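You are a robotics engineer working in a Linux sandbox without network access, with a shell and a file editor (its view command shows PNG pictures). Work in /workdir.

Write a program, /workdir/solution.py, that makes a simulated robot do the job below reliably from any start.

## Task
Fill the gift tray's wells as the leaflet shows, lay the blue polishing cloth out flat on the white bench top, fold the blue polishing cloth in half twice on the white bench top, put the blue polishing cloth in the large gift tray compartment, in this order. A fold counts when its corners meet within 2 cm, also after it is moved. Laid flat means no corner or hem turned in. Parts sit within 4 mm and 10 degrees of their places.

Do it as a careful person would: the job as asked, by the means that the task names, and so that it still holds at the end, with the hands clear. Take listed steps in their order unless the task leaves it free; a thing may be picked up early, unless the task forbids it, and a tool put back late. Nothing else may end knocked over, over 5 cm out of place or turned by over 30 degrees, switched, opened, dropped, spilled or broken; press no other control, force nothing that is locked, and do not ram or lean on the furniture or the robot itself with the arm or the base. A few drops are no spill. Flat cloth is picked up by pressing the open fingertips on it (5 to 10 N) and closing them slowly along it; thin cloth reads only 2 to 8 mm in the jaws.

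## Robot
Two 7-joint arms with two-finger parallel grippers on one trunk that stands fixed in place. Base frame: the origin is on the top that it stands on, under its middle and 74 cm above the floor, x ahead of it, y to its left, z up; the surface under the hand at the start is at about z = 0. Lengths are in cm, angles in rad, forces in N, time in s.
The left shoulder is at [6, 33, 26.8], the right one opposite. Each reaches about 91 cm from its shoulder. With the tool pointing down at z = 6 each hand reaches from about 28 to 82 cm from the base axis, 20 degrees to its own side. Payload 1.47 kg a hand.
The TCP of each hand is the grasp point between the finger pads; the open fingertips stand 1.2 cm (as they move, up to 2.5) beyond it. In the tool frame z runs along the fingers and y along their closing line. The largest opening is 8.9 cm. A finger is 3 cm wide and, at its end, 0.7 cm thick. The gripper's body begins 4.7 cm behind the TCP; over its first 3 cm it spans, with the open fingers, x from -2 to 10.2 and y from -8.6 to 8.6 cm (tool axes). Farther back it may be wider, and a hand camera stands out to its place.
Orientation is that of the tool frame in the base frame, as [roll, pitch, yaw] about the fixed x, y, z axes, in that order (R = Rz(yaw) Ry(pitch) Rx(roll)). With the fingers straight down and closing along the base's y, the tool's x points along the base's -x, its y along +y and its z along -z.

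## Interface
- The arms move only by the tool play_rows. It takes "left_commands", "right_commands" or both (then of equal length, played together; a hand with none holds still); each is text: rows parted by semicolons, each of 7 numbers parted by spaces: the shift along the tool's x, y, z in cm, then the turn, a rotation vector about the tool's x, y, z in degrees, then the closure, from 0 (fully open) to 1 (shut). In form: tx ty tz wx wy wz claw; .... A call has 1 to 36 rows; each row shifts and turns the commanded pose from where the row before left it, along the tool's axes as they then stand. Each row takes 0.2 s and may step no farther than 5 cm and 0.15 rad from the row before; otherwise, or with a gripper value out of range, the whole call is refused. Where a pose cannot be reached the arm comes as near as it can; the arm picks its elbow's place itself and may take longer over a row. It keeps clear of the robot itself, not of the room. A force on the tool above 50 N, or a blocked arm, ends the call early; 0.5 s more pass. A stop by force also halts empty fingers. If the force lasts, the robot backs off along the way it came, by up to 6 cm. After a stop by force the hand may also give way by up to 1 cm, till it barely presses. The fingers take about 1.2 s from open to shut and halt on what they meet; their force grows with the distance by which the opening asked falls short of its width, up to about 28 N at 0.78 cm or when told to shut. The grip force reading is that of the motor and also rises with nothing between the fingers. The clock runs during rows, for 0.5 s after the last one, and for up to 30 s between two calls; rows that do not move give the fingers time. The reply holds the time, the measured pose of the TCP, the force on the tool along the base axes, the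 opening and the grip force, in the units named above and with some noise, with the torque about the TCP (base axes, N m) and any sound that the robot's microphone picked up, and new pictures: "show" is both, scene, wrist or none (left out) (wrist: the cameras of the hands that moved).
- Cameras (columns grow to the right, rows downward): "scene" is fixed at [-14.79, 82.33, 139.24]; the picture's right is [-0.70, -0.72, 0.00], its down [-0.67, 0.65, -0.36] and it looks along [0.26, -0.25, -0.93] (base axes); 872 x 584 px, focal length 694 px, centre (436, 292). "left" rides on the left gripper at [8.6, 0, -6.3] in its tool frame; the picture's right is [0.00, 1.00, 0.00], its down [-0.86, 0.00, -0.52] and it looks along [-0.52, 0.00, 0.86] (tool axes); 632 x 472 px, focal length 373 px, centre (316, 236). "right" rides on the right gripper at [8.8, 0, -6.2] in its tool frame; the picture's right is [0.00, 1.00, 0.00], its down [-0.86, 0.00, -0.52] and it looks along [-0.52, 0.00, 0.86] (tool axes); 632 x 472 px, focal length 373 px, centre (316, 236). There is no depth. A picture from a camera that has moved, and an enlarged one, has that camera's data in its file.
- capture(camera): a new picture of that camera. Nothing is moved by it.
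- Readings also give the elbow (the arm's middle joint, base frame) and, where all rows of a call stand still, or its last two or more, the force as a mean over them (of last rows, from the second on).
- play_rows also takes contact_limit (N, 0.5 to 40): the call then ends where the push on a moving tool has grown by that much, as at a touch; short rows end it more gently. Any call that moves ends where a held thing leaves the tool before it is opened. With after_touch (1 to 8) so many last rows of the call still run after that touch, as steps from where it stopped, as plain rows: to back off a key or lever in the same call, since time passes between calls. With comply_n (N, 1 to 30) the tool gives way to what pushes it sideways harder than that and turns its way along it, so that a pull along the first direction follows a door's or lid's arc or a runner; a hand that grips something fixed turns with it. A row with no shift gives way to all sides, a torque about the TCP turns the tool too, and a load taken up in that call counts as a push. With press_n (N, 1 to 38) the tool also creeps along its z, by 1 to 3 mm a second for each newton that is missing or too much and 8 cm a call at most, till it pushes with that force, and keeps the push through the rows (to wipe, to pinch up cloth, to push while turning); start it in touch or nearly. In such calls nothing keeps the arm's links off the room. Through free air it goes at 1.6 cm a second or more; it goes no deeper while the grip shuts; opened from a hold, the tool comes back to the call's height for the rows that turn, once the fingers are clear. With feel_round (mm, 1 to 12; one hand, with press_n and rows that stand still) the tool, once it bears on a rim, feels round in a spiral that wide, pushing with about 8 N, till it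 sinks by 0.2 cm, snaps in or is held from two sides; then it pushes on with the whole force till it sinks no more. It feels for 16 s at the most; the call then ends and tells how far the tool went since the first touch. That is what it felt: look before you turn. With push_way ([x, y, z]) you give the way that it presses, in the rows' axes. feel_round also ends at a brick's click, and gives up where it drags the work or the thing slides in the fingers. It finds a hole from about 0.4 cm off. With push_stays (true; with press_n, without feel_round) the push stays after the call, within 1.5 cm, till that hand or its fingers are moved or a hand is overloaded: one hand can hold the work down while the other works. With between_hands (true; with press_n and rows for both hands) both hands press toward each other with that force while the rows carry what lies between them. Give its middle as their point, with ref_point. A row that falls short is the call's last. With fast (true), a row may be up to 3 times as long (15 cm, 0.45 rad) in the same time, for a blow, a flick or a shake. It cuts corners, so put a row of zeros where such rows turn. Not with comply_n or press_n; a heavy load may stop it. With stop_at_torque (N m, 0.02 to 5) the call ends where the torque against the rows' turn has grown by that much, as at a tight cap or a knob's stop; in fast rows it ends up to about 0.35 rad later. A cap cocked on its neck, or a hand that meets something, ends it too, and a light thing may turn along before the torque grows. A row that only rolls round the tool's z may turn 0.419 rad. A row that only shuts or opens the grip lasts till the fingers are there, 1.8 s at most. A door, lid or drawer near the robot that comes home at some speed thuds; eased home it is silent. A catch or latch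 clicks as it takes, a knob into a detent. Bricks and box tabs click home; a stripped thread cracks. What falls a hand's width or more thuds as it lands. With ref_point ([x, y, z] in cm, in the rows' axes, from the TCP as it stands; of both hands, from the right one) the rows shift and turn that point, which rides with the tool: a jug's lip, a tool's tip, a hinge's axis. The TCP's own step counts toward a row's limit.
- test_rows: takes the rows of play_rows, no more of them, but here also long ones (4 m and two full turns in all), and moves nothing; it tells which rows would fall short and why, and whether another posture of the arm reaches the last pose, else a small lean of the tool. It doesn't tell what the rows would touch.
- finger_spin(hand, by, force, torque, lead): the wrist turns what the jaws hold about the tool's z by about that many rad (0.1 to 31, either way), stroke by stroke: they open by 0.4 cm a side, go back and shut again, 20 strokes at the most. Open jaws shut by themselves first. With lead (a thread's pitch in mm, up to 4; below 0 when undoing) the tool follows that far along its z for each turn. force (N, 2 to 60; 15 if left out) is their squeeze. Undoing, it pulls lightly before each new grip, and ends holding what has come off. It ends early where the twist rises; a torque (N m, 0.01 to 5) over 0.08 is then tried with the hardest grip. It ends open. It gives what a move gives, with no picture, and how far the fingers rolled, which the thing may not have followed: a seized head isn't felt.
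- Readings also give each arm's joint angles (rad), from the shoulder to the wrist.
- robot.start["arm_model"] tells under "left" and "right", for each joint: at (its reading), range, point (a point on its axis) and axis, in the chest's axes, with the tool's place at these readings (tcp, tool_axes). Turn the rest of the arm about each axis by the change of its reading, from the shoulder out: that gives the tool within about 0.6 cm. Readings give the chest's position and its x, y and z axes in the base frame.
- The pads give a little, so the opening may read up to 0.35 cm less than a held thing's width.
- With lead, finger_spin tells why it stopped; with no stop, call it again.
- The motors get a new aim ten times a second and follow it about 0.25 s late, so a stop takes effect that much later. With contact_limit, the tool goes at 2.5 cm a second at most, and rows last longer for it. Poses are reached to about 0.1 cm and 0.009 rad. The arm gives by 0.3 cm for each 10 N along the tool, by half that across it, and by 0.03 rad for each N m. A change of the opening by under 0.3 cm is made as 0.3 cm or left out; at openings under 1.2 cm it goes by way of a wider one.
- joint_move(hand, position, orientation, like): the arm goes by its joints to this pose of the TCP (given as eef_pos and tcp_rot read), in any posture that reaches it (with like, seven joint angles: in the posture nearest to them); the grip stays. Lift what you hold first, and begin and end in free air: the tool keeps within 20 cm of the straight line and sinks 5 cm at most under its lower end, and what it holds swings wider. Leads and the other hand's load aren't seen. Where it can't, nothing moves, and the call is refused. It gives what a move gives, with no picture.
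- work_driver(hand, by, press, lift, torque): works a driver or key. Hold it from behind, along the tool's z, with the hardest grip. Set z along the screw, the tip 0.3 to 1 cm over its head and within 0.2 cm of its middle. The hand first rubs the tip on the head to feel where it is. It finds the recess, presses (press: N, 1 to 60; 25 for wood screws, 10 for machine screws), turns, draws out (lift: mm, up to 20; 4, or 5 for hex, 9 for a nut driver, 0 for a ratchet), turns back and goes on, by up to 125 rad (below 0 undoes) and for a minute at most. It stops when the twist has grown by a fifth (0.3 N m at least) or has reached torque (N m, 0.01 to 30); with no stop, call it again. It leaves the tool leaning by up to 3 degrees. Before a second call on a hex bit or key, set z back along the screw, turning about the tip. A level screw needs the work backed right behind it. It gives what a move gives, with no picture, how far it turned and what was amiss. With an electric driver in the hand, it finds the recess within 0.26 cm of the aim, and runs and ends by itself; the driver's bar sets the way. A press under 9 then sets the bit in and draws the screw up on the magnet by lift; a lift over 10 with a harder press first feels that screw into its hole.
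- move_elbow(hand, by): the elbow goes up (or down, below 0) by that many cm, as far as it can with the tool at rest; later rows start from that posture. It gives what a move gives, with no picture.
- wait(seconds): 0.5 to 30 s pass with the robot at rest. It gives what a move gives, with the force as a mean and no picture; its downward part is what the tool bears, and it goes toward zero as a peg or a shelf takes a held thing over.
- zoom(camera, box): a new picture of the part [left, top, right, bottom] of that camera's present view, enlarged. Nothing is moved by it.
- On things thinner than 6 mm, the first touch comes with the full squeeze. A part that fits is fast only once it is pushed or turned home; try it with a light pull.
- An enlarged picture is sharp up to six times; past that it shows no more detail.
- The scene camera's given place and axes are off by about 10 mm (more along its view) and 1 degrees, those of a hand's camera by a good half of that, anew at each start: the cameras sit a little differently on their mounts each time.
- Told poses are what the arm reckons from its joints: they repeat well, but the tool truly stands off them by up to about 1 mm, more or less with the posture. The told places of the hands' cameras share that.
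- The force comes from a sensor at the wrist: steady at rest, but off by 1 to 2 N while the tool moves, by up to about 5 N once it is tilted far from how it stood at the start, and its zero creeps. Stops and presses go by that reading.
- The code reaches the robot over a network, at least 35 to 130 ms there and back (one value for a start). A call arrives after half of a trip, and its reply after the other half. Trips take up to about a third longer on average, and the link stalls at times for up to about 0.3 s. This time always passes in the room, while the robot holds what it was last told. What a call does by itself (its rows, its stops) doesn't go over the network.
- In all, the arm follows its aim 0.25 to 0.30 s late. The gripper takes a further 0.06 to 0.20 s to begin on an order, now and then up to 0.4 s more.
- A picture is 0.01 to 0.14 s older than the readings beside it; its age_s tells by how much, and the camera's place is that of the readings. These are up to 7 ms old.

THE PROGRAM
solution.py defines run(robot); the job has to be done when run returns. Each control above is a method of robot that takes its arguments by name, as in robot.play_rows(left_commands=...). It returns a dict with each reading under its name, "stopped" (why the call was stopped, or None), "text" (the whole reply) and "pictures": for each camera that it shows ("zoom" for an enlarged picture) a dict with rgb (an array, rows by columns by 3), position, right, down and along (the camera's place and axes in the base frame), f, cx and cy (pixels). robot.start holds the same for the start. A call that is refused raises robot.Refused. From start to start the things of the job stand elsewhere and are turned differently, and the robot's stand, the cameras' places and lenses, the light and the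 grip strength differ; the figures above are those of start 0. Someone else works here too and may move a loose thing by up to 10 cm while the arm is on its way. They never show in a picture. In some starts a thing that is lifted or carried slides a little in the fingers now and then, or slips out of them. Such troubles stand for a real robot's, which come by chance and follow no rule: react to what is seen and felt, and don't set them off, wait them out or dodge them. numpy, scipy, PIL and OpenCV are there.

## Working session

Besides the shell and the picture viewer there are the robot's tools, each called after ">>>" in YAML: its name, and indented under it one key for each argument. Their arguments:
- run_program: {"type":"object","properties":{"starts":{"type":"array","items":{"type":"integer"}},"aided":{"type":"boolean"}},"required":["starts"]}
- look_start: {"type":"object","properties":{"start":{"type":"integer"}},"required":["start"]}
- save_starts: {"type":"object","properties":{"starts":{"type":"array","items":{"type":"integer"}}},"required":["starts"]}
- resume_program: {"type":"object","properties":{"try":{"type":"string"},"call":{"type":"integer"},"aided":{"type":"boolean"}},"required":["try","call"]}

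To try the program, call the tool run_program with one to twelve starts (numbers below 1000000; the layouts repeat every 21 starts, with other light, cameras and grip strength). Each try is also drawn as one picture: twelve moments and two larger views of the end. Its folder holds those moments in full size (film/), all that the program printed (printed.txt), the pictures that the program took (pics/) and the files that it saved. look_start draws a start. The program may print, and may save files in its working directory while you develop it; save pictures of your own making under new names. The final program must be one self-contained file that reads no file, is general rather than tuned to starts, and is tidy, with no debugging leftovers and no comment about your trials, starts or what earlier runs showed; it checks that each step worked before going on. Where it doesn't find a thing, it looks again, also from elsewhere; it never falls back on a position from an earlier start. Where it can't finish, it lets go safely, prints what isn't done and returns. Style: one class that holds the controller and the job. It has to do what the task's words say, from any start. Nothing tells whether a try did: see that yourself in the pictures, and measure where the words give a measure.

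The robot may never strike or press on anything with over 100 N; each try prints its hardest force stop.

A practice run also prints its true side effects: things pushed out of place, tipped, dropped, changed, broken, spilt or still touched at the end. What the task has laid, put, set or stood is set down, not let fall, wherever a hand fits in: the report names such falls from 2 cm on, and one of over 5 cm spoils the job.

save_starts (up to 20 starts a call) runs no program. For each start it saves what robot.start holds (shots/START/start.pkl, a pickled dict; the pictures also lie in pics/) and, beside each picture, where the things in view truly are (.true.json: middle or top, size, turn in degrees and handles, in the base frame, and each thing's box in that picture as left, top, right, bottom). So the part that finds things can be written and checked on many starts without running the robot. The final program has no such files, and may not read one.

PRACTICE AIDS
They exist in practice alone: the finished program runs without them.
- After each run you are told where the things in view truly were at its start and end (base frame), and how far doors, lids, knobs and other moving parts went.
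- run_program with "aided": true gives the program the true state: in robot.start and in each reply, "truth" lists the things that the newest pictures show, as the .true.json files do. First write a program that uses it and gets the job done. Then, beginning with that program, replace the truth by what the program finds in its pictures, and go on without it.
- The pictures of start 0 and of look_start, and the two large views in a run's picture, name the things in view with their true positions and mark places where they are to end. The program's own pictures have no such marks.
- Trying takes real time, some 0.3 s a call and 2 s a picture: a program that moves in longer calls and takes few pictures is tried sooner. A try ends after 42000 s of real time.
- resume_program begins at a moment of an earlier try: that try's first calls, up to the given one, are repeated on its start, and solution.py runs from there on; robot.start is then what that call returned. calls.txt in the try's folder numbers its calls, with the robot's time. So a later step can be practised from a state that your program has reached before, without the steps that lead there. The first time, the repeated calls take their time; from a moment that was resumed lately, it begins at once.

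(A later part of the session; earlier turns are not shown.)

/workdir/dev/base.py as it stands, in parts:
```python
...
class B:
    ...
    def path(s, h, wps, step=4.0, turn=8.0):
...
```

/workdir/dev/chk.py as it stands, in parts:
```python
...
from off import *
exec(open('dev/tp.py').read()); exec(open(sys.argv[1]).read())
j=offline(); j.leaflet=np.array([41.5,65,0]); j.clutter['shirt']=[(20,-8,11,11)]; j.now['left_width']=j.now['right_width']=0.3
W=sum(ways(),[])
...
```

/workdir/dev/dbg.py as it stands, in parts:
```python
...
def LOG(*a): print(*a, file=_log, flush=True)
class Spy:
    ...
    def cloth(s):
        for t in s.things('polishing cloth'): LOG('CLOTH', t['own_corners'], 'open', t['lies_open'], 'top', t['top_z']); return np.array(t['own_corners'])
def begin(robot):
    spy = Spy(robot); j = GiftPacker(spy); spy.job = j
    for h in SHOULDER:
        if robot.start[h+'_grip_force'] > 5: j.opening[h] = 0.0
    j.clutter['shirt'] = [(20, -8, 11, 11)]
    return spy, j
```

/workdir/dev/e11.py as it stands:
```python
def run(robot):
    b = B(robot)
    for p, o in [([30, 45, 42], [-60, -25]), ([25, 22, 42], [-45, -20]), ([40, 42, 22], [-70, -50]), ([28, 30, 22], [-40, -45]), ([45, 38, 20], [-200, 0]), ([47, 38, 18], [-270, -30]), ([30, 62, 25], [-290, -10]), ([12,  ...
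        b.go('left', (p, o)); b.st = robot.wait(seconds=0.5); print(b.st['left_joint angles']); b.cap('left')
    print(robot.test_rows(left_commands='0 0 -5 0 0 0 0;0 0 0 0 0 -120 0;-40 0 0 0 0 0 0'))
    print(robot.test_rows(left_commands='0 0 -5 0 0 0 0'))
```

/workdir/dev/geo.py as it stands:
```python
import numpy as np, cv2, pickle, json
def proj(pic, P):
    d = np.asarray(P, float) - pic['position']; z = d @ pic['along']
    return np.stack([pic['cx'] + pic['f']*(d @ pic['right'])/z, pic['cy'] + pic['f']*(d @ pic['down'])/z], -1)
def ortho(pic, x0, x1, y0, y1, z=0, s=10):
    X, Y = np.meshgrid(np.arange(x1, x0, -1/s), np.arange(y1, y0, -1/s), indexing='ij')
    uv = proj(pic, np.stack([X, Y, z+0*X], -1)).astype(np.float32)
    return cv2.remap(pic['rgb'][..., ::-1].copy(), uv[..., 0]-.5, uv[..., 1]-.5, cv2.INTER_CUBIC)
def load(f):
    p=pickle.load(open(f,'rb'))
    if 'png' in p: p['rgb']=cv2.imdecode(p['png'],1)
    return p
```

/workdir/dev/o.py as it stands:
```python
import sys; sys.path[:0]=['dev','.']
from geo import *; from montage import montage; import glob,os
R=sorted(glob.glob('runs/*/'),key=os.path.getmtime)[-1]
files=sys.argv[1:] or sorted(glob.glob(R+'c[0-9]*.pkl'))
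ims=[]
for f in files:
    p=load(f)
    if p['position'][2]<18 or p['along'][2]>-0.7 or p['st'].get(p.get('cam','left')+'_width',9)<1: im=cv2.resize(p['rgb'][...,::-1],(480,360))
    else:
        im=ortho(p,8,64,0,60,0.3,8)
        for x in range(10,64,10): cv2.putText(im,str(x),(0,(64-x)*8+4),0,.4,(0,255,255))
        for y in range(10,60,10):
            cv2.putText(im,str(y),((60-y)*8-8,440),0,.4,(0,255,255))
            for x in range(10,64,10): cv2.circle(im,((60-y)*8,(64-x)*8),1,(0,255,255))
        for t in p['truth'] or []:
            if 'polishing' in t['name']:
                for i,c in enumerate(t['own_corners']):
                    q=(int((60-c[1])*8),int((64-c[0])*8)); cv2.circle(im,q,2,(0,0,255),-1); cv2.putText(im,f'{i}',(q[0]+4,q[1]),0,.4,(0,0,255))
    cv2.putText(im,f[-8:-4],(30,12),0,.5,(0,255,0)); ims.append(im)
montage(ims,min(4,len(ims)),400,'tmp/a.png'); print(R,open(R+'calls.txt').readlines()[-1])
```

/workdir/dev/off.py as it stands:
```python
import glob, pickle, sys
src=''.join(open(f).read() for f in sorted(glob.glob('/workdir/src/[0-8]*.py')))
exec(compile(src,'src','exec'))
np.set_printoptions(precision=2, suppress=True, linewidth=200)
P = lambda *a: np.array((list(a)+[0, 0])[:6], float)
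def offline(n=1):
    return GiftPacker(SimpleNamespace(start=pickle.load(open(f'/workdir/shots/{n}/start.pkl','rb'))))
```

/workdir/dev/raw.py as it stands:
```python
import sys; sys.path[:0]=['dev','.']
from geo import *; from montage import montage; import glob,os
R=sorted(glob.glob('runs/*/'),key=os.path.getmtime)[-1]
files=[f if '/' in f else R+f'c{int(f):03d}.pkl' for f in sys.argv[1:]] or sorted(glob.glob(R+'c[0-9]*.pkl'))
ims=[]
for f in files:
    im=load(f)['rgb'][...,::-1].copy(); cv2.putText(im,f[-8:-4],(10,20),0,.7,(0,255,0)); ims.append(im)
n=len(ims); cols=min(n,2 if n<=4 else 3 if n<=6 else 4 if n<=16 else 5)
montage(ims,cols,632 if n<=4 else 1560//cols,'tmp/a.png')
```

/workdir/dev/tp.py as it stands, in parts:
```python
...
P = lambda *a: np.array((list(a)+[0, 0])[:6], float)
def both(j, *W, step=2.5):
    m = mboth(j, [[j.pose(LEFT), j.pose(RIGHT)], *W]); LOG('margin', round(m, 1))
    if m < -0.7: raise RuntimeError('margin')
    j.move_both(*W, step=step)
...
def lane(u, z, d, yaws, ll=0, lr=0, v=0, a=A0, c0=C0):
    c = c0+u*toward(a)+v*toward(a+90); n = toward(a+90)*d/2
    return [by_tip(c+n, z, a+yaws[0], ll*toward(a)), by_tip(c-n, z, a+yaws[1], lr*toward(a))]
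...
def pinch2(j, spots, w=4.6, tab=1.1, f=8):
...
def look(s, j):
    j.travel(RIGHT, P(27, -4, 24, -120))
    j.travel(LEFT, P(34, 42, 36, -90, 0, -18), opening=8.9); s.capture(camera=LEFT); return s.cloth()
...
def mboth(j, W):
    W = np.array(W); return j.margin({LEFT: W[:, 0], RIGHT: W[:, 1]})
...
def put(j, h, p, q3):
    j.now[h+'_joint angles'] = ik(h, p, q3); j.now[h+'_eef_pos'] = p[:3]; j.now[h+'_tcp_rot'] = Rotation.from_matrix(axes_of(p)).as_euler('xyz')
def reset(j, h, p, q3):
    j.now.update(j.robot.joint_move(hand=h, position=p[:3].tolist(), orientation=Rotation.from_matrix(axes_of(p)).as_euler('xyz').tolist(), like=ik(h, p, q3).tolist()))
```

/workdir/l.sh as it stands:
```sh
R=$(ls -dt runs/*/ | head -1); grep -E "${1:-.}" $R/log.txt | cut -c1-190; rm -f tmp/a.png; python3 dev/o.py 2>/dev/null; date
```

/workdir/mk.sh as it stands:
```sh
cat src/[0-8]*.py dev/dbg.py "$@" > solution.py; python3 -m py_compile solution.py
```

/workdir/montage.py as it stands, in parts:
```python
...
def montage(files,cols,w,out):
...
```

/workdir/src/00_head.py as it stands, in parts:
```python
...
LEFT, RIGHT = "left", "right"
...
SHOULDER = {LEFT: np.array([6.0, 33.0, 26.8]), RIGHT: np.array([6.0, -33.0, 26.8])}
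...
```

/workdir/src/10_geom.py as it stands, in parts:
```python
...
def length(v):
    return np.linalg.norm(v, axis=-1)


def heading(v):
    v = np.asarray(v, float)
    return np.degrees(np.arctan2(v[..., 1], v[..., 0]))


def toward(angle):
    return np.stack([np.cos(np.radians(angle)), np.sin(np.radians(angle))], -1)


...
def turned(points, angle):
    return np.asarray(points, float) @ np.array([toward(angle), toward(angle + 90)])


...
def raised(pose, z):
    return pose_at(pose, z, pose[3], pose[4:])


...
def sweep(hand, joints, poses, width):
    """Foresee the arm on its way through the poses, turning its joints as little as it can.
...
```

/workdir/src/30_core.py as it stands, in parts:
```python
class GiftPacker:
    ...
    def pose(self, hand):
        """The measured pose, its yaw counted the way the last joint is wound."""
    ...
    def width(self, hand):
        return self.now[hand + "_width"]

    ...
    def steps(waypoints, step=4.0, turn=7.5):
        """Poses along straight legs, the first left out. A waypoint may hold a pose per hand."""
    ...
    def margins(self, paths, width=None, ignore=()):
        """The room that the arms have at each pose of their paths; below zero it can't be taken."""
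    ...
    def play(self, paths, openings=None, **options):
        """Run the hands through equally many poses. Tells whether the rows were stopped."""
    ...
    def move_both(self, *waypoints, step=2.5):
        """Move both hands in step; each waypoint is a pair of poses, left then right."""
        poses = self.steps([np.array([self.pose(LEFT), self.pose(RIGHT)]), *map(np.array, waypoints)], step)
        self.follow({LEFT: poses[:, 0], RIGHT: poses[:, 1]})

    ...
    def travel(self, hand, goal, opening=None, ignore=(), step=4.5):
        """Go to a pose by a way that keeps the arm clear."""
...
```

View /workdir/start0/pics/000_scene.png

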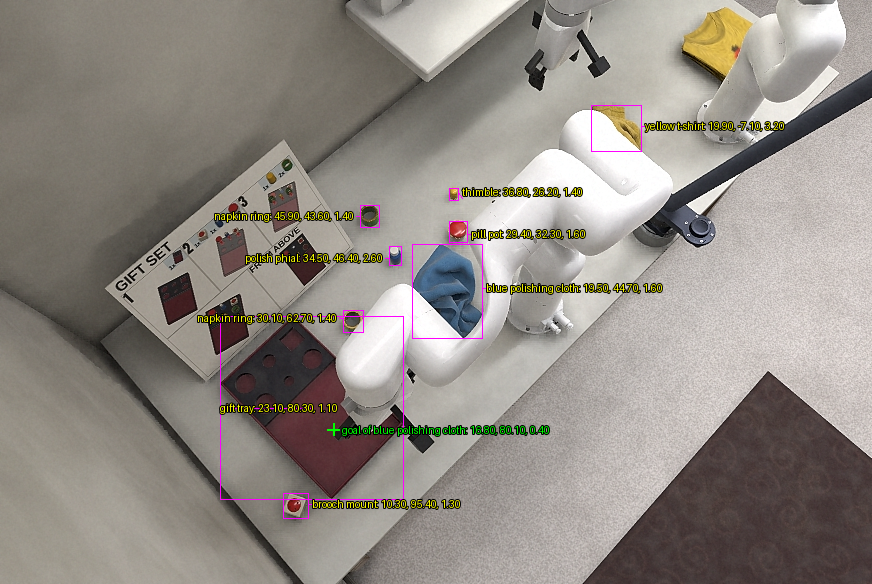

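```bash
cd /workdir && cat >> dev/tp.py <<'EOF'
def fold_away(c, a, half=14.2, inset=2.7, top=7.0):
    u = half-inset; d = 2*u-0.4
    L = lambda uu, z, k, ll=0, lr=0: lane(uu, z, d, (-135+90*k, -45-90*k), ll, lr, 0, a, np.array(c))
    return [L(-u, 0.3, 0), L(-u+1.5, 2.2, 0), L(-u+6, top-1.5, 0.1), L(0, top, 0.4, -8, 0), L(u-5, top-2, 0.8, -12, -10), L(u, 2.2, 1, -8, -8), L(u, 0.8, 1)]
EOF
cat > tmp/t.py <<'EOF'
exec(open('dev/off.py').read()); j=offline(1); exec(open('dev/tp.py').read())
j.leaflet=np.array([41.5,65,0]); j.clutter['shirt']=[(20,-8,11,11)]; j.tray=np.array([14,67,12.])
for a in (-21,-26,-32,-40):
  for c in [(34,25),(35.3,25.5),(34,28),(35,28),(36,28),(34,31),(35,31),(36,31),(37,31),(37,34)]:
    c=np.array(c,float); W=fold_away(c,a)
    W0=lane(-13.1,0.3,26.2,(-135,-45),0,0,0,a,c); W1=lane(14,0.8,28,(-45,-135),0,0,0,a,c)
    j.now['left_width']=j.now['right_width']=4.4
    put(j,LEFT,W0[0],0); put(j,RIGHT,W0[1],0)
    m0=mboth(j,[W0,W[0]])
    j.now['left_width']=j.now['right_width']=2
    S=j.steps(np.array([W0,*W,W1]),1.5)
    m=j.margins({LEFT:S[:,0],RIGHT:S[:,1]})
    print(a,c,'r',round(length(W0[0][:2]-[6,33]),1),'rR',round(length(W0[1][:2]-[6,33]),1),'m0 %.1f'%m0,'m %.1f'%m.min(),m.argmin(),len(m),'end %.1f'%m[-1], sweep(LEFT,j.now['left_joint angles'],S[:,0],2).joints[[2,6]])
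EOF
python3 tmp/t.py
```

```text
-21 [34. 25.] r 22.3 rR 19.1 m0 1.0 m 0.4 25 26 end 0.4 [0.31 2.12]
-21 [35.3 25.5] r 23.7 rR 19.5 m0 2.0 m -0.1 25 26 end -0.1 [0.26 2.1 ]
-21 [34. 28.] r 23.7 rR 16.7 m0 -0.5 m -2.6 25 26 end -2.6 [0.31 2.06]
-21 [35. 28.] r 24.6 rR 17.4 m0 0.4 m -2.6 25 26 end -2.6 [0.27 2.05]
-21 [36. 28.] r 25.4 rR 18.1 m0 1.3 m -2.6 25 26 end -2.6 [0.23 2.03]
-21 [34. 31.] r 25.3 rR 14.6 m0 -1.6 m -4.5 25 26 end -4.5 [0.29 1.99]
-21 [35. 31.] r 26.1 rR 15.4 m0 -0.6 m -5.4 25 26 end -5.4 [0.25 1.98]
-21 [36. 31.] r 27.0 rR 16.2 m0 0.4 m -5.6 25 26 end -5.6 [0.21 1.96]
-21 [37. 31.] r 27.8 rR 17.0 m0 1.4 m -5.6 25 26 end -5.6 [0.18 1.95]
-21 [37. 34.] r 29.5 rR 15.5 m0 1.3 m -7.2 25 26 end -7.2 [0.15 1.88]
-26 [34. 25.] r 23.9 rR 17.5 m0 0.3 m 0.3 19 26 end 1.3 [0.29 2.06]
-26 [35.3 25.5] r 25.3 rR 17.9 m0 1.1 m 0.6 19 26 end 1.1 [0.24 2.03]
-26 [34. 28.] r 25.3 rR 15.2 m0 -1.2 m -1.3 25 26 end -1.3 [0.28 2.  ]
-26 [35. 28.] r 26.2 rR 15.9 m0 -0.2 m -1.3 25 26 end -1.3 [0.24 1.98]
-26 [36. 28.] r 27.0 rR 16.7 m0 0.8 m -1.5 18 26 end -1.3 [0.2  1.97]
-26 [34. 31.] r 26.9 rR 13.2 m0 -1.6 m -4.3 25 26 end -4.3 [0.27 1.93]
-26 [35. 31.] r 27.7 rR 14.0 m0 -0.6 m -4.3 25 26 end -4.3 [0.23 1.91]
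-26 [36. 31.] r 28.6 rR 14.8 m0 0.4 m -4.3 25 26 end -4.3 [0.19 1.9 ]
-26 [37. 31.] r 29.4 rR 15.7 m0 1.4 m -4.3 25 26 end -4.3 [0.15 1.89]
-26 [37. 34.] r 31.1 rR 14.4 m0 1.8 m -7.3 25 26 end -7.3 [0.13 1.82]
-32 [34. 25.] r 25.9 rR 15.7 m0 -0.5 m -0.3 18 26 end -0.0 [0.25 1.99]
-32 [35.3 25.5] r 27.3 rR 16.2 m0 0.5 m -0.4 25 26 end -0.4 [0.2  1.96]
-32 [34. 28.] r 27.2 rR 13.5 m0 -1.3 m -0.4 18 26 end 0.5 [0.25 1.92]
-32 [35. 28.] r 28.1 rR 14.3 m0 -0.3 m -1.0 17 26 end 0.5 [0.21 1.91]
-32 [36. 28.] r 28.9 rR 15.1 m0 0.7 m -1.5 17 26 end 0.5 [0.17 1.89]
-32 [34. 31.] r 28.7 rR 11.7 m0 -1.0 m -2.5 25 26 end -2.5 [0.24 1.85]
-32 [35. 31.] r 29.6 rR 12.6 m0 -0.0 m -2.9 19 26 end -2.5 [0.2  1.84]
-32 [36. 31.] r 30.4 rR 13.4 m0 1.0 m -3.1 19 26 end -2.5 [0.16 1.83]
-32 [37. 31.] r 31.3 rR 14.3 m0 1.4 m -3.9 18 26 end -2.5 [0.13 1.81]
-32 [37. 34.] r 32.9 rR 13.3 m0 0.6 m -5.5 25 26 end -5.5 [0.11 1.74]
-40 [34. 25.] r 28.4 rR 13.5 m0 -0.5 m -2.0 25 26 end -2.0 [0.21 1.89]
-40 [35.3 25.5] r 29.8 rR 14.2 m0 0.8 m -2.5 25 26 end -2.5 [0.17 1.86]
-40 [34. 28.] r 29.6 rR 11.6 m0 -0.8 m -0.7 14 26 end -0.2 [0.21 1.83]
-40 [35. 28.] r 30.5 rR 12.4 m0 -0.1 m -1.3 13 26 end -0.7 [0.18 1.81]
-40 [36. 28.] r 31.4 rR 13.3 m0 0.1 m -1.7 12 26 end -1.2 [0.14 1.79]
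-40 [34. 31.] r 31.1 rR 10.2 m0 -2.6 m -2.2 17 26 end -0.0 [0.21 1.76]
-40 [35. 31.] r 31.9 rR 11.1 m0 -1.7 m -2.9 17 26 end -0.0 [0.17 1.74]
-40 [36. 31.] r 32.8 rR 12.1 m0 -0.8 m -3.3 16 26 end 0.0 [0.13 1.73]
-40 [37. 31.] r 33.7 rR 13.1 m0 -0.8 m -4.0 15 26 end 0.0 [0.1  1.71]
-40 [37. 34.] r 35.2 rR 12.6 m0 -0.8 m -5.1 18 26 end -3.0 [0.08 1.65]
```

```bash
cd /workdir && cat > dev/e19.py <<'EOF'
def run(robot):
    s, j = begin(robot)
    L, R = j.pose(LEFT), j.pose(RIGHT); b = -25-45; c0 = np.array([34.7, 25.0])
    L2 = P(*(c0-17.3*toward(b)), L[2], b-90); R2 = P(*(c0+15.3*toward(b)), R[2], b-90)
    k = np.r_[0, np.linspace(0, 1, 4)]
    j.play({LEFT: L+np.outer(k, L2-L), RIGHT: R+np.outer(k, R2-R)}, press_n=3.5)
    j.move_both([raised(j.pose(h), 3.6) for h in SHOULDER]); C = look(s, j)[:, :2]
    c = C.mean(0); a = heading(C[0]+C[1]-C[2]-C[3]); LOG(c, a)
    p = P(*(C[3]+1.6*toward(a-45)), 9, a-135); j.travel(LEFT, p); reset(j, LEFT, p, 0)
    ok = pinch2(j, {LEFT: (C[3], a-45, a-135), RIGHT: (C[2], a+45, a-45)}, 4.4, -0.6); s.capture(camera=LEFT); s.capture(camera=RIGHT); s.cloth()
    if not ok: return
    W = fold_away(c, a, 14.2, 2.7)
    both(j, *W[1:4], step=1.5); s.capture(camera=LEFT); s.cloth()
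    both(j, *W[4:], step=1.5); s.capture(camera=LEFT); s.capture(camera=RIGHT); s.cloth()
    out = {LEFT: a+45, RIGHT: a-45}
    k = np.linspace(0, 1, 7)
    j.play({h: j.pose(h)+np.outer(k*1.5, P(*toward(b), 0, 0)) for h, b in out.items()}, np.minimum(k*6, 4)); s.capture(camera=LEFT); s.capture(camera=RIGHT); s.cloth()
    j.move_both([j.pose(h)+P(-1, 0, 3, 0, -12, 0) for h in SHOULDER]); s.capture(camera=LEFT); s.capture(camera=RIGHT)
    look(s, j)
EOF
sh mk.sh dev/tp.py dev/e19.py
```

```text
(no output)
```

>>> resume_program:
  try: "029_start1"
  call: 263
  aided: true

```text
start 1: the program ran to its end; ended at 544 s after 28 calls; force stops 0; side effects: none; picture: runs/031_start1/film.png
truly, at the start (base frame, cm): gift tray middle [14.2, 76.0, 1.1], turned -89.0 degrees; napkin ring middle [31.1, 48.4, 1.4], turned -72.0 degrees; thimble middle [28.2, 27.5, 1.4], turned -91.0 degrees; napkin ring middle [27.9, 58.0, 1.4], turned -84.0 degrees; pill pot middle [35.2, 41.5, 1.6], turned -100.0 degrees; polish phial middle [37.7, 49.7, 2.6], turned -80.0 degrees; brooch mount middle [17.9, 93.6, 1.3], turned -98.0 degrees; blue polishing cloth middle [19.5, 44.7, 1.6], its own corners [[13.6, 49.4, 0.1], [9.6, 43.4, 1.0], [29.2, 41.0, 0.1], [22.7, 53.4, 0.1]], 26% lying open; white bench top top [29.6, 19.2, 0.0], turned -90.0 degrees; large gift tray compartment top [8.0, 75.9, 0.4], turned -89.0 degrees; yellow t-shirt middle [19.9, -7.1, 3.2], its own corners (two of the hem, then the upper outer ends) [[12.0, -7.5, 0.1], [19.2, -6.7, 0.1], [24.8, -16.9, 0.1], [14.4, 0.6, 0.1]], the middle of its top edge [28.3, -9.3, 0.5], 20% lying open
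truly, at the end (base frame, cm): gift tray middle [14.2, 76.0, 1.1], turned -89.0 degrees; napkin ring middle [20.7, 82.4, 1.9], turned -41.0 degrees; thimble middle [20.6, 76.6, 2.4], turned -59.0 degrees; napkin ring middle [20.9, 69.7, 1.9], turned -52.0 degrees; pill pot middle [26.9, 82.5, 2.1], turned -69.0 degrees; polish phial middle [26.9, 76.1, 3.1], turned -49.0 degrees; brooch mount middle [27.1, 69.8, 1.8], turned 91.0 degrees; blue polishing cloth middle [42.5, 22.7, 0.3], its own corners [[54.8, 32.4, 0.8], [41.5, 6.4, 0.3], [41.7, 7.5, 1.3], [51.6, 31.5, 2.6]], 50% lying open; white bench top top [29.6, 19.2, 0.0], turned -90.0 degrees; large gift tray compartment top [8.0, 75.9, 0.4], turned -89.0 degrees; yellow t-shirt middle [19.9, -7.1, 3.2], its own corners (two of the hem, then the upper outer ends) [[12.0, -7.5, 0.1], [19.2, -6.7, 0.1], [24.8, -16.9, 0.1], [14.4, 0.6, 0.1]], the middle of its top edge [28.3, -9.3, 0.5], 20% lying open
```

```bash
cd /workdir && sh l.sh; python3 dev/raw.py
```

```text
#1 [7s t=506]  l [  28.7   41.2    2.7 -160.     0.    -0.1] z=2.66 F=[-0.3  0.3  6.6] w=1.44 g=0.0 q3,7=-0.0,0.0
#1 [7s t=506]  r [  40.    10.6    2.7 -159.8    0.2   -0. ] z=2.69 F=[0.7 0.7 3.6] w=1.44 g=0.1 q3,7=0.0,0.6
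#2 [10s t=507] move_both l [  28.6   41.2    3.6 -160.     0.    -0.1] z=3.57 F=[0.4 0.3 0.1] w=1.44 g=0.0 q3,7=-0.0,0.0
#2 [10s t=507] move_both r [  39.9   10.4    3.4 -159.8    0.4    0.2] z=3.38 F=[-0.1 -0.1  0.1] w=1.44 g=0.0 q3,7=0.0,0.6
#3 [13s t=511] look>travel r [  26.9   -3.9   24.  -120.4   -0.2   -0.2] z=23.98 F=[-0.1  0.1  0. ] w=1.44 g=0.0 q3,7=-0.2,-0.0
#4 [16s t=514] look>travel l [ 34.2  42.   36.  -90.2   0.1 -18. ] z=35.98 F=[ 0.1 -0.2 -0.3] w=8.88 g=0.1 q3,7=0.4,1.2
#5 cap left look
CLOTH [[52.8, 32.6, 0.9], [41.7, 6.0, 0.1], [15.8, 17.3, 0.1], [27.4, 43.5, 0.9]] open 0.97 top 1.2
[34.4 24.9] -23.40047755519243
#6 [19s t=516] travel l [  27.9   42.     9.  -158.3    0.    -0.3] z=8.98 F=[0.4 0.5 0.1] w=8.88 g=0.0 q3,7=-0.1,0.1
#7 [20s t=517] reset l [  28.    42.     9.  -158.3   -0.    -0.2] z=8.98 F=[0.2 0.  0. ] w=8.88 g=0.1 q3,7=-0.0,0.0
#8 [21s t=519] pinch2>travel l [  28.    42.     3.6 -158.3   -0.1    0.2] z=3.61 F=[0.2 0.3 0.2] w=4.37 g=0.0 q3,7=-0.0,-0.0
#9 [25s t=522] pinch2>travel r [ 17.2  17.7   3.6 -68.1   0.1   0. ] z=3.63 F=[ 0.   0.2 -0.1] w=4.37 g=0.0 q3,7=-0.0,-0.6
#10 [28s t=523] pinch2 l [  28.    42.     3.4 -158.8    0.3    0.2] z=3.36 F=[0.  0.1 0.1] w=4.37 g=0.1 q3,7=-0.0,-0.0
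#10 [28s t=523] pinch2 r [ 17.2  17.9   3.3 -68.5   0.1   0. ] z=3.27 F=[0.  0.1 0. ] w=4.37 g=0.1 q3,7=-0.0,-0.6
#11 [31s t=525] pinch2 l [  28.1   42.1    2.5 -158.3   -0.1   -0.3] z=2.55 F=[ 0.5 -0.2  0.7] w=4.37 g=0.4 q3,7=-0.0,0.0
#11 [31s t=525] pinch2 r [ 17.3  18.    2.6 -68.6   0.1   0. ] z=2.56 F=[-0.1  0.1  0.4] w=4.37 g=0.1 q3,7=-0.0,-0.6
#12 [48s t=528] pinch2 l [  29.    40.1    2.6 -158.    -0.4   -0.4] z=2.61 F=[-1.1  1.6  8. ] w=0.29 g=4.6 q3,7=0.0,0.1
#12 [48s t=528] pinch2 r [ 19.3  19.    2.6 -68.2   0.    0. ] z=2.63 F=[-1.3 -1.   7.5] w=0.16 g=27.9 q3,7=-0.0,-0.6
#13 cap left 
#14 cap right 
CLOTH [[52.9, 32.5, 0.9], [41.5, 6.1, 0.1], [19.0, 19.5, 0.8], [29.0, 40.1, 1.6]] open 0.92 top 2.0
margin 1.9
#15 [66s t=531] both>move_both l [  38.4   35.2    9.1 -122.5   -7.3    3.5] z=9.12 F=[0.  0.4 0. ] w=0.29 g=3.9 q3,7=0.2,0.7
#15 [66s t=531] both>move_both r [  29.9   14.2    9.  -104.6    0.1    0.2] z=9.0 F=[ 0.  -0.1  0.2] w=0.16 g=28.1 q3,7=-0.2,-0.3
#16 cap left 
CLOTH [[53.1, 32.3, 0.9], [41.5, 6.1, 0.1], [30.1, 14.8, 7.2], [38.5, 35.1, 8.1]] open 0.59 top 8.3
margin 0.5
#17 [89s t=534] both>move_both l [ 49.4  30.6   3.3 -68.5  -0.1   0.1] z=3.29 F=[0.3 0.  0.6] w=0.29 g=4.5 q3,7=0.2,2.1
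#17 [89s t=534] both>move_both r [  40.6   10.     3.5 -158.1   -0.4    0. ] z=3.49 F=[-0.2 -0.3  3.1] w=0.16 g=28.3 q3,7=-0.3,0.4
#18 cap left 
#19 cap right 
CLOTH [[53.4, 32.2, 0.9], [41.5, 6.6, 0.7], [41.3, 10.2, 1.7], [49.4, 30.4, 2.4]] open 0.48 top 2.8
#20 [101s t=537]  l [ 50.8  31.1   3.2 -68.4   0.2  -0.1] z=3.23 F=[-0.1 -0.2 -0.1] w=4.0 g=0.0 q3,7=0.2,2.1
#20 [101s t=537]  r [  41.1    8.6    3.4 -158.1   -0.2    0.1] z=3.38 F=[-0.4 -0.3 -0.1] w=4.04 g=0.0 q3,7=-0.3,0.3
#21 cap left 
#22 cap right 
CLOTH [[54.7, 32.5, 0.8], [41.5, 6.3, 0.3], [41.6, 7.4, 1.2], [51.2, 31.3, 2.8]] open 0.5 top 2.8
#23 [107s t=538] move_both l [ 49.8  31.1   6.2 -68.5 -11.8  -0.1] z=6.24 F=[ 0.2 -0.1  0.3] w=4.0 g=0.1 q3,7=0.2,2.1
#23 [107s t=538] move_both r [  40.     8.6    6.5 -158.3  -12.4   -0.2] z=6.45 F=[-0.3 -0.3  0.2] w=4.04 g=0.0 q3,7=-0.5,0.6
#24 cap left 
#25 cap right 
#26 [112s t=540] look>travel r [  27.   -4.   24. -120.   -0.    0.] z=23.96 F=[-0.1 -0.1  0. ] w=4.04 g=0.0 q3,7=-0.4,0.1
#27 [116s t=544] look>travel l [ 33.9  42.1  35.9 -90.   -0.2 -17.9] z=35.93 F=[0.2 0.  0.1] w=8.88 g=0.0 q3,7=0.1,1.5
#28 cap left look
CLOTH [[54.8, 32.4, 0.8], [41.5, 6.4, 0.3], [41.7, 7.5, 1.3], [51.6, 31.5, 2.6]] open 0.5 top 2.6
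runs/031_start1/ 291 544.3 s capture

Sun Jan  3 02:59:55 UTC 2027
```

View /workdir/tmp/a.png

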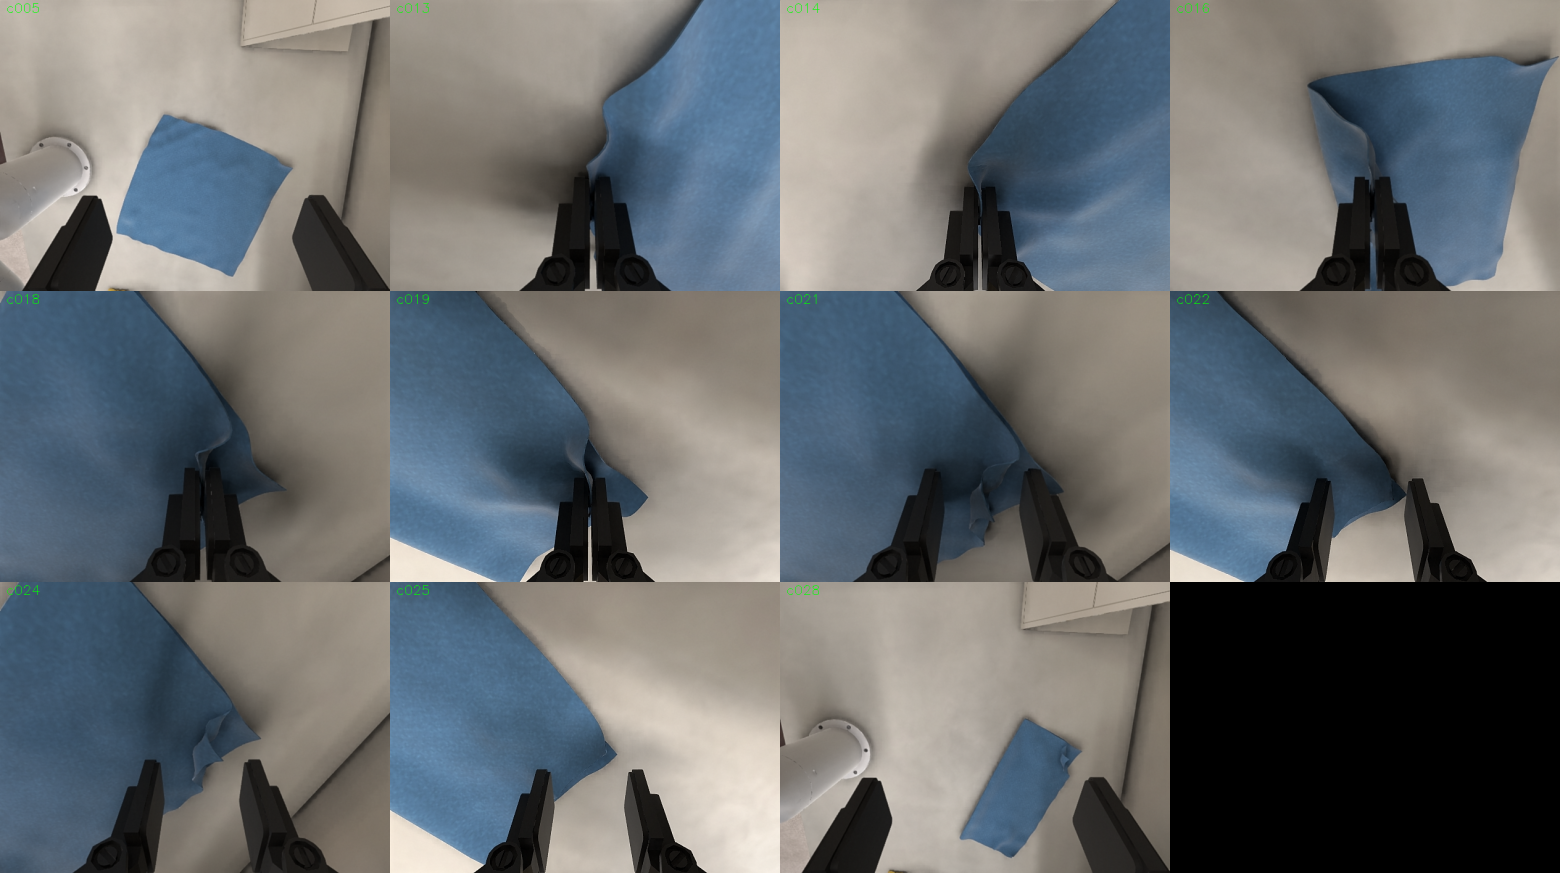

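```bash
cd /workdir && cat > dev/crop.py <<'EOF'
import sys; sys.path[:0]=['dev','.']
from geo import *; from montage import montage; import glob,os
R=sorted(glob.glob('runs/*/'),key=os.path.getmtime)[-1]
x0,y0,x1,y1=map(int,sys.argv[1].split(','))
files=[f if '/' in f else R+f'c{int(f):03d}.pkl' for f in sys.argv[2:]]
ims=[]
for f in files:
    im=load(f)['rgb'][y0:y1,x0:x1,::-1]; im=cv2.resize(im,None,fx=500/(x1-x0),fy=500/(x1-x0),interpolation=cv2.INTER_CUBIC); im=(255*(im/255.)**0.7).astype(np.uint8); cv2.putText(im,f[-8:-4],(10,20),0,.7,(0,255,0)); ims.append(im)
montage(ims,min(3,len(ims)),500,'tmp/a.png')
EOF
python3 dev/crop.py 200,180,560,450 13 18 21 24 19 25
```

```text
(no output)
```

View /workdir/tmp/a.png

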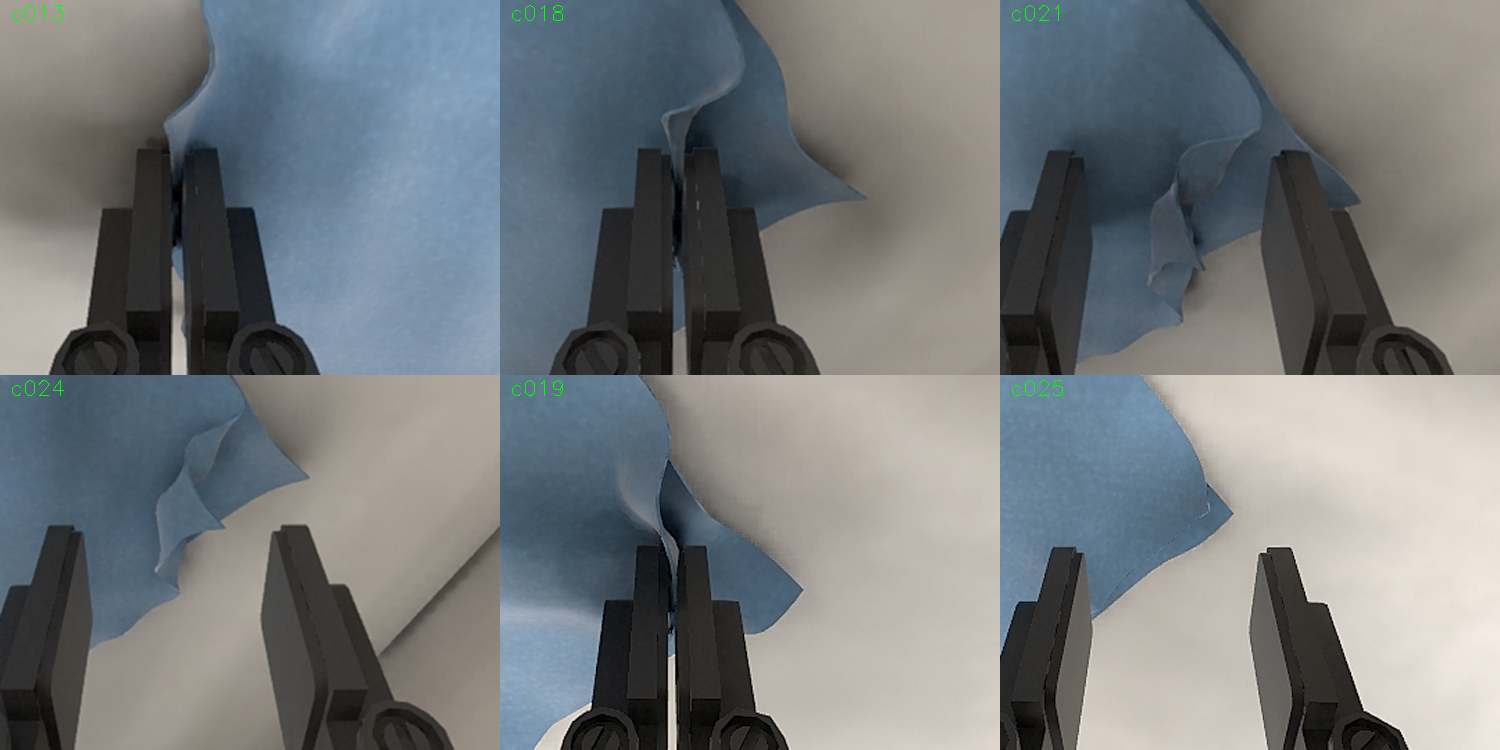

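```bash
cd /workdir && cat >> dev/tp.py <<'EOF'
def bite(j, spots, w=4.4, f=8):
    at = {h: P(*(np.array(c[:2])+(b-w/2)*toward(a)), 4.0, yaw) for h, (c, a, yaw, b) in spots.items()}
    for h, p in at.items(): j.travel(h, p, opening=w)
    j.play({h: j.steps([raised(p, 3.7), raised(p, 1.6)], 0.3) for h, p in at.items()}, contact_limit=3)
    W = np.r_[w, w, np.linspace(w, 1.2, int((w-1.2)/0.4)+1), 0, 0, 0]
    j.play({h: j.pose(h)+np.outer((w-np.r_[w, W[:-1]])/2, P(*toward(spots[h][1]), 0, 0)) for h in at}, W, press_n=f)
def rel(s, j, idx, dirs):
    C = s.cloth()
    for h in idx:
        p = j.pose(h); LOG('   REL', h, np.round(turned(C[idx[h], :2]-p[:2], -dirs[h]), 1), round(C[idx[h], 2]-(p[2]-2.5), 1), 'w', j.width(h))
    return C
EOF
cat > dev/e20.py <<'EOF'
def run(robot):
    s, j = begin(robot); s.capture(camera=LEFT); C = s.cloth()
    for bl, br in [(2.6, 2.2), (1.8, 2.6), (2.2, 1.8)]:
        a = heading(C[0]+C[1]-C[2]-C[3]); LOG('BITE', bl, br)
        bite(j, {LEFT: (C[3], a-45, a-135, bl), RIGHT: (C[2], a+45, a-45, br)}, 3.6)
        d = {LEFT: a-45, RIGHT: a+45}; idx = {LEFT: 3, RIGHT: 2}
        p = [j.pose(h) for h in SHOULDER]
        j.move_both([q+P(*toward(a), 4, 0) for q in p]); s.capture(camera=LEFT); s.capture(camera=RIGHT); rel(s, j, idx, d)
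        j.move_both([q+P(0, 0, 0.4, 0) for q in p])
        j.play({h: np.array([j.pose(h)]*3+[raised(j.pose(h), 4.5)]) for h in d}, 3.6); s.capture(camera=LEFT); s.capture(camera=RIGHT); C = rel(s, j, idx, d)
EOF
sh mk.sh dev/tp.py dev/e20.py; tail -30 runs/031_start1/calls.txt | head -8
```

```text
262 501.6 s play_rows
263 504.8 s play_rows
264 506.4 s play_rows
265 507.2 s play_rows
266 511.0 s play_rows
267 513.6 s play_rows
268 513.7 s capture
269 516.4 s play_rows
```

>>> resume_program:
  try: "031_start1"
  call: 267
  aided: true

```text
start 1: the program ran to its end; ended at 551 s after 34 calls; force stops 0; side effects: none; picture: runs/032_start1/film.png
truly, at the start (base frame, cm): gift tray middle [14.2, 76.0, 1.1], turned -89.0 degrees; napkin ring middle [31.1, 48.4, 1.4], turned -72.0 degrees; thimble middle [28.2, 27.5, 1.4], turned -91.0 degrees; napkin ring middle [27.9, 58.0, 1.4], turned -84.0 degrees; pill pot middle [35.2, 41.5, 1.6], turned -100.0 degrees; polish phial middle [37.7, 49.7, 2.6], turned -80.0 degrees; brooch mount middle [17.9, 93.6, 1.3], turned -98.0 degrees; blue polishing cloth middle [19.5, 44.7, 1.6], its own corners [[13.6, 49.4, 0.1], [9.6, 43.4, 1.0], [29.2, 41.0, 0.1], [22.7, 53.4, 0.1]], 26% lying open; white bench top top [29.6, 19.2, 0.0], turned -90.0 degrees; large gift tray compartment top [8.0, 75.9, 0.4], turned -89.0 degrees; yellow t-shirt middle [19.9, -7.1, 3.2], its own corners (two of the hem, then the upper outer ends) [[12.0, -7.5, 0.1], [19.2, -6.7, 0.1], [24.8, -16.9, 0.1], [14.4, 0.6, 0.1]], the middle of its top edge [28.3, -9.3, 0.5], 20% lying open
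truly, at the end (base frame, cm): gift tray middle [14.2, 76.0, 1.1], turned -89.0 degrees; napkin ring middle [20.9, 69.7, 1.9], turned -52.0 degrees; polish phial middle [26.9, 76.1, 3.1], turned -49.0 degrees; brooch mount middle [27.1, 69.8, 1.8], turned 91.0 degrees; blue polishing cloth middle [34.3, 25.5, 0.2], its own corners [[52.8, 32.3, 0.9], [41.4, 6.1, 0.1], [16.4, 18.0, 0.1], [28.9, 41.5, 0.2]], 93% lying open; white bench top top [29.6, 19.2, 0.0], turned -90.0 degrees; yellow t-shirt middle [19.9, -7.1, 3.2], its own corners (two of the hem, then the upper outer ends) [[12.0, -7.5, 0.1], [19.2, -6.7, 0.1], [24.8, -16.9, 0.1], [14.4, 0.6, 0.1]], the middle of its top edge [28.3, -9.3, 0.5], 20% lying open; leaflet middle [52.2, 75.8, 13.3], turned -93.0 degrees
```

```bash
cd /workdir && sh l.sh 'REL|CLOTH|BITE|!!'; python3 dev/raw.py
```

```text
CLOTH [[52.8, 32.6, 0.9], [41.7, 6.0, 0.1], [15.8, 17.3, 0.1], [27.4, 43.5, 0.9]] open 0.97 top 1.2
BITE 2.6 2.2
CLOTH [[52.9, 32.4, 0.9], [41.6, 6.1, 0.1], [15.7, 18.3, 0.1], [29.1, 40.6, 5.4]] open 0.93 top 5.4
   REL left [ 0.  -0.2] 1.5 w 0.2
   REL right [-2.7  1.7] -3.5 w 0.0
CLOTH [[53.0, 32.4, 0.9], [41.6, 6.1, 0.1], [16.0, 18.0, 0.1], [28.3, 42.1, 0.9]] open 0.94 top 1.8
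   REL left [-1.   0.1] -1.2 w 3.6
   REL right [-1.7  0.4] -1.9 w 3.6
BITE 1.8 2.6
CLOTH [[52.8, 32.3, 0.9], [41.5, 6.1, 0.1], [19.2, 18.8, 3.6], [29.8, 40.0, 5.4]] open 0.9 top 5.4
   REL left [-0.  -0.2] 1.5 w 0.16
   REL right [-0.1  0.3] -0.1 w 0.16
CLOTH [[52.8, 32.3, 0.9], [41.4, 6.1, 0.1], [16.5, 18.0, 0.1], [28.6, 41.8, 0.7]] open 0.92 top 1.8
   REL left [-1.4 -0. ] -1.3 w 3.55
   REL right [-2.2 -0.5] -1.9 w 3.55
BITE 2.2 1.8
CLOTH [[52.8, 32.3, 0.9], [41.4, 6.1, 0.1], [16.3, 18.0, 0.1], [30.3, 39.3, 5.3]] open 0.91 top 5.3
   REL left [ 0.1 -0. ] 1.6 w 0.2
   REL right [-2.7  0.7] -3.5 w 0.0
CLOTH [[52.8, 32.3, 0.9], [41.4, 6.1, 0.1], [16.4, 18.0, 0.1], [28.9, 41.5, 0.2]] open 0.93 top 1.8
   REL left [-1.8 -0.2] -1.8 w 3.6
   REL right [-2.  -0.3] -1.9 w 3.6
runs/032_start1/ 301 550.7 s capture

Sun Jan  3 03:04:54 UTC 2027
```

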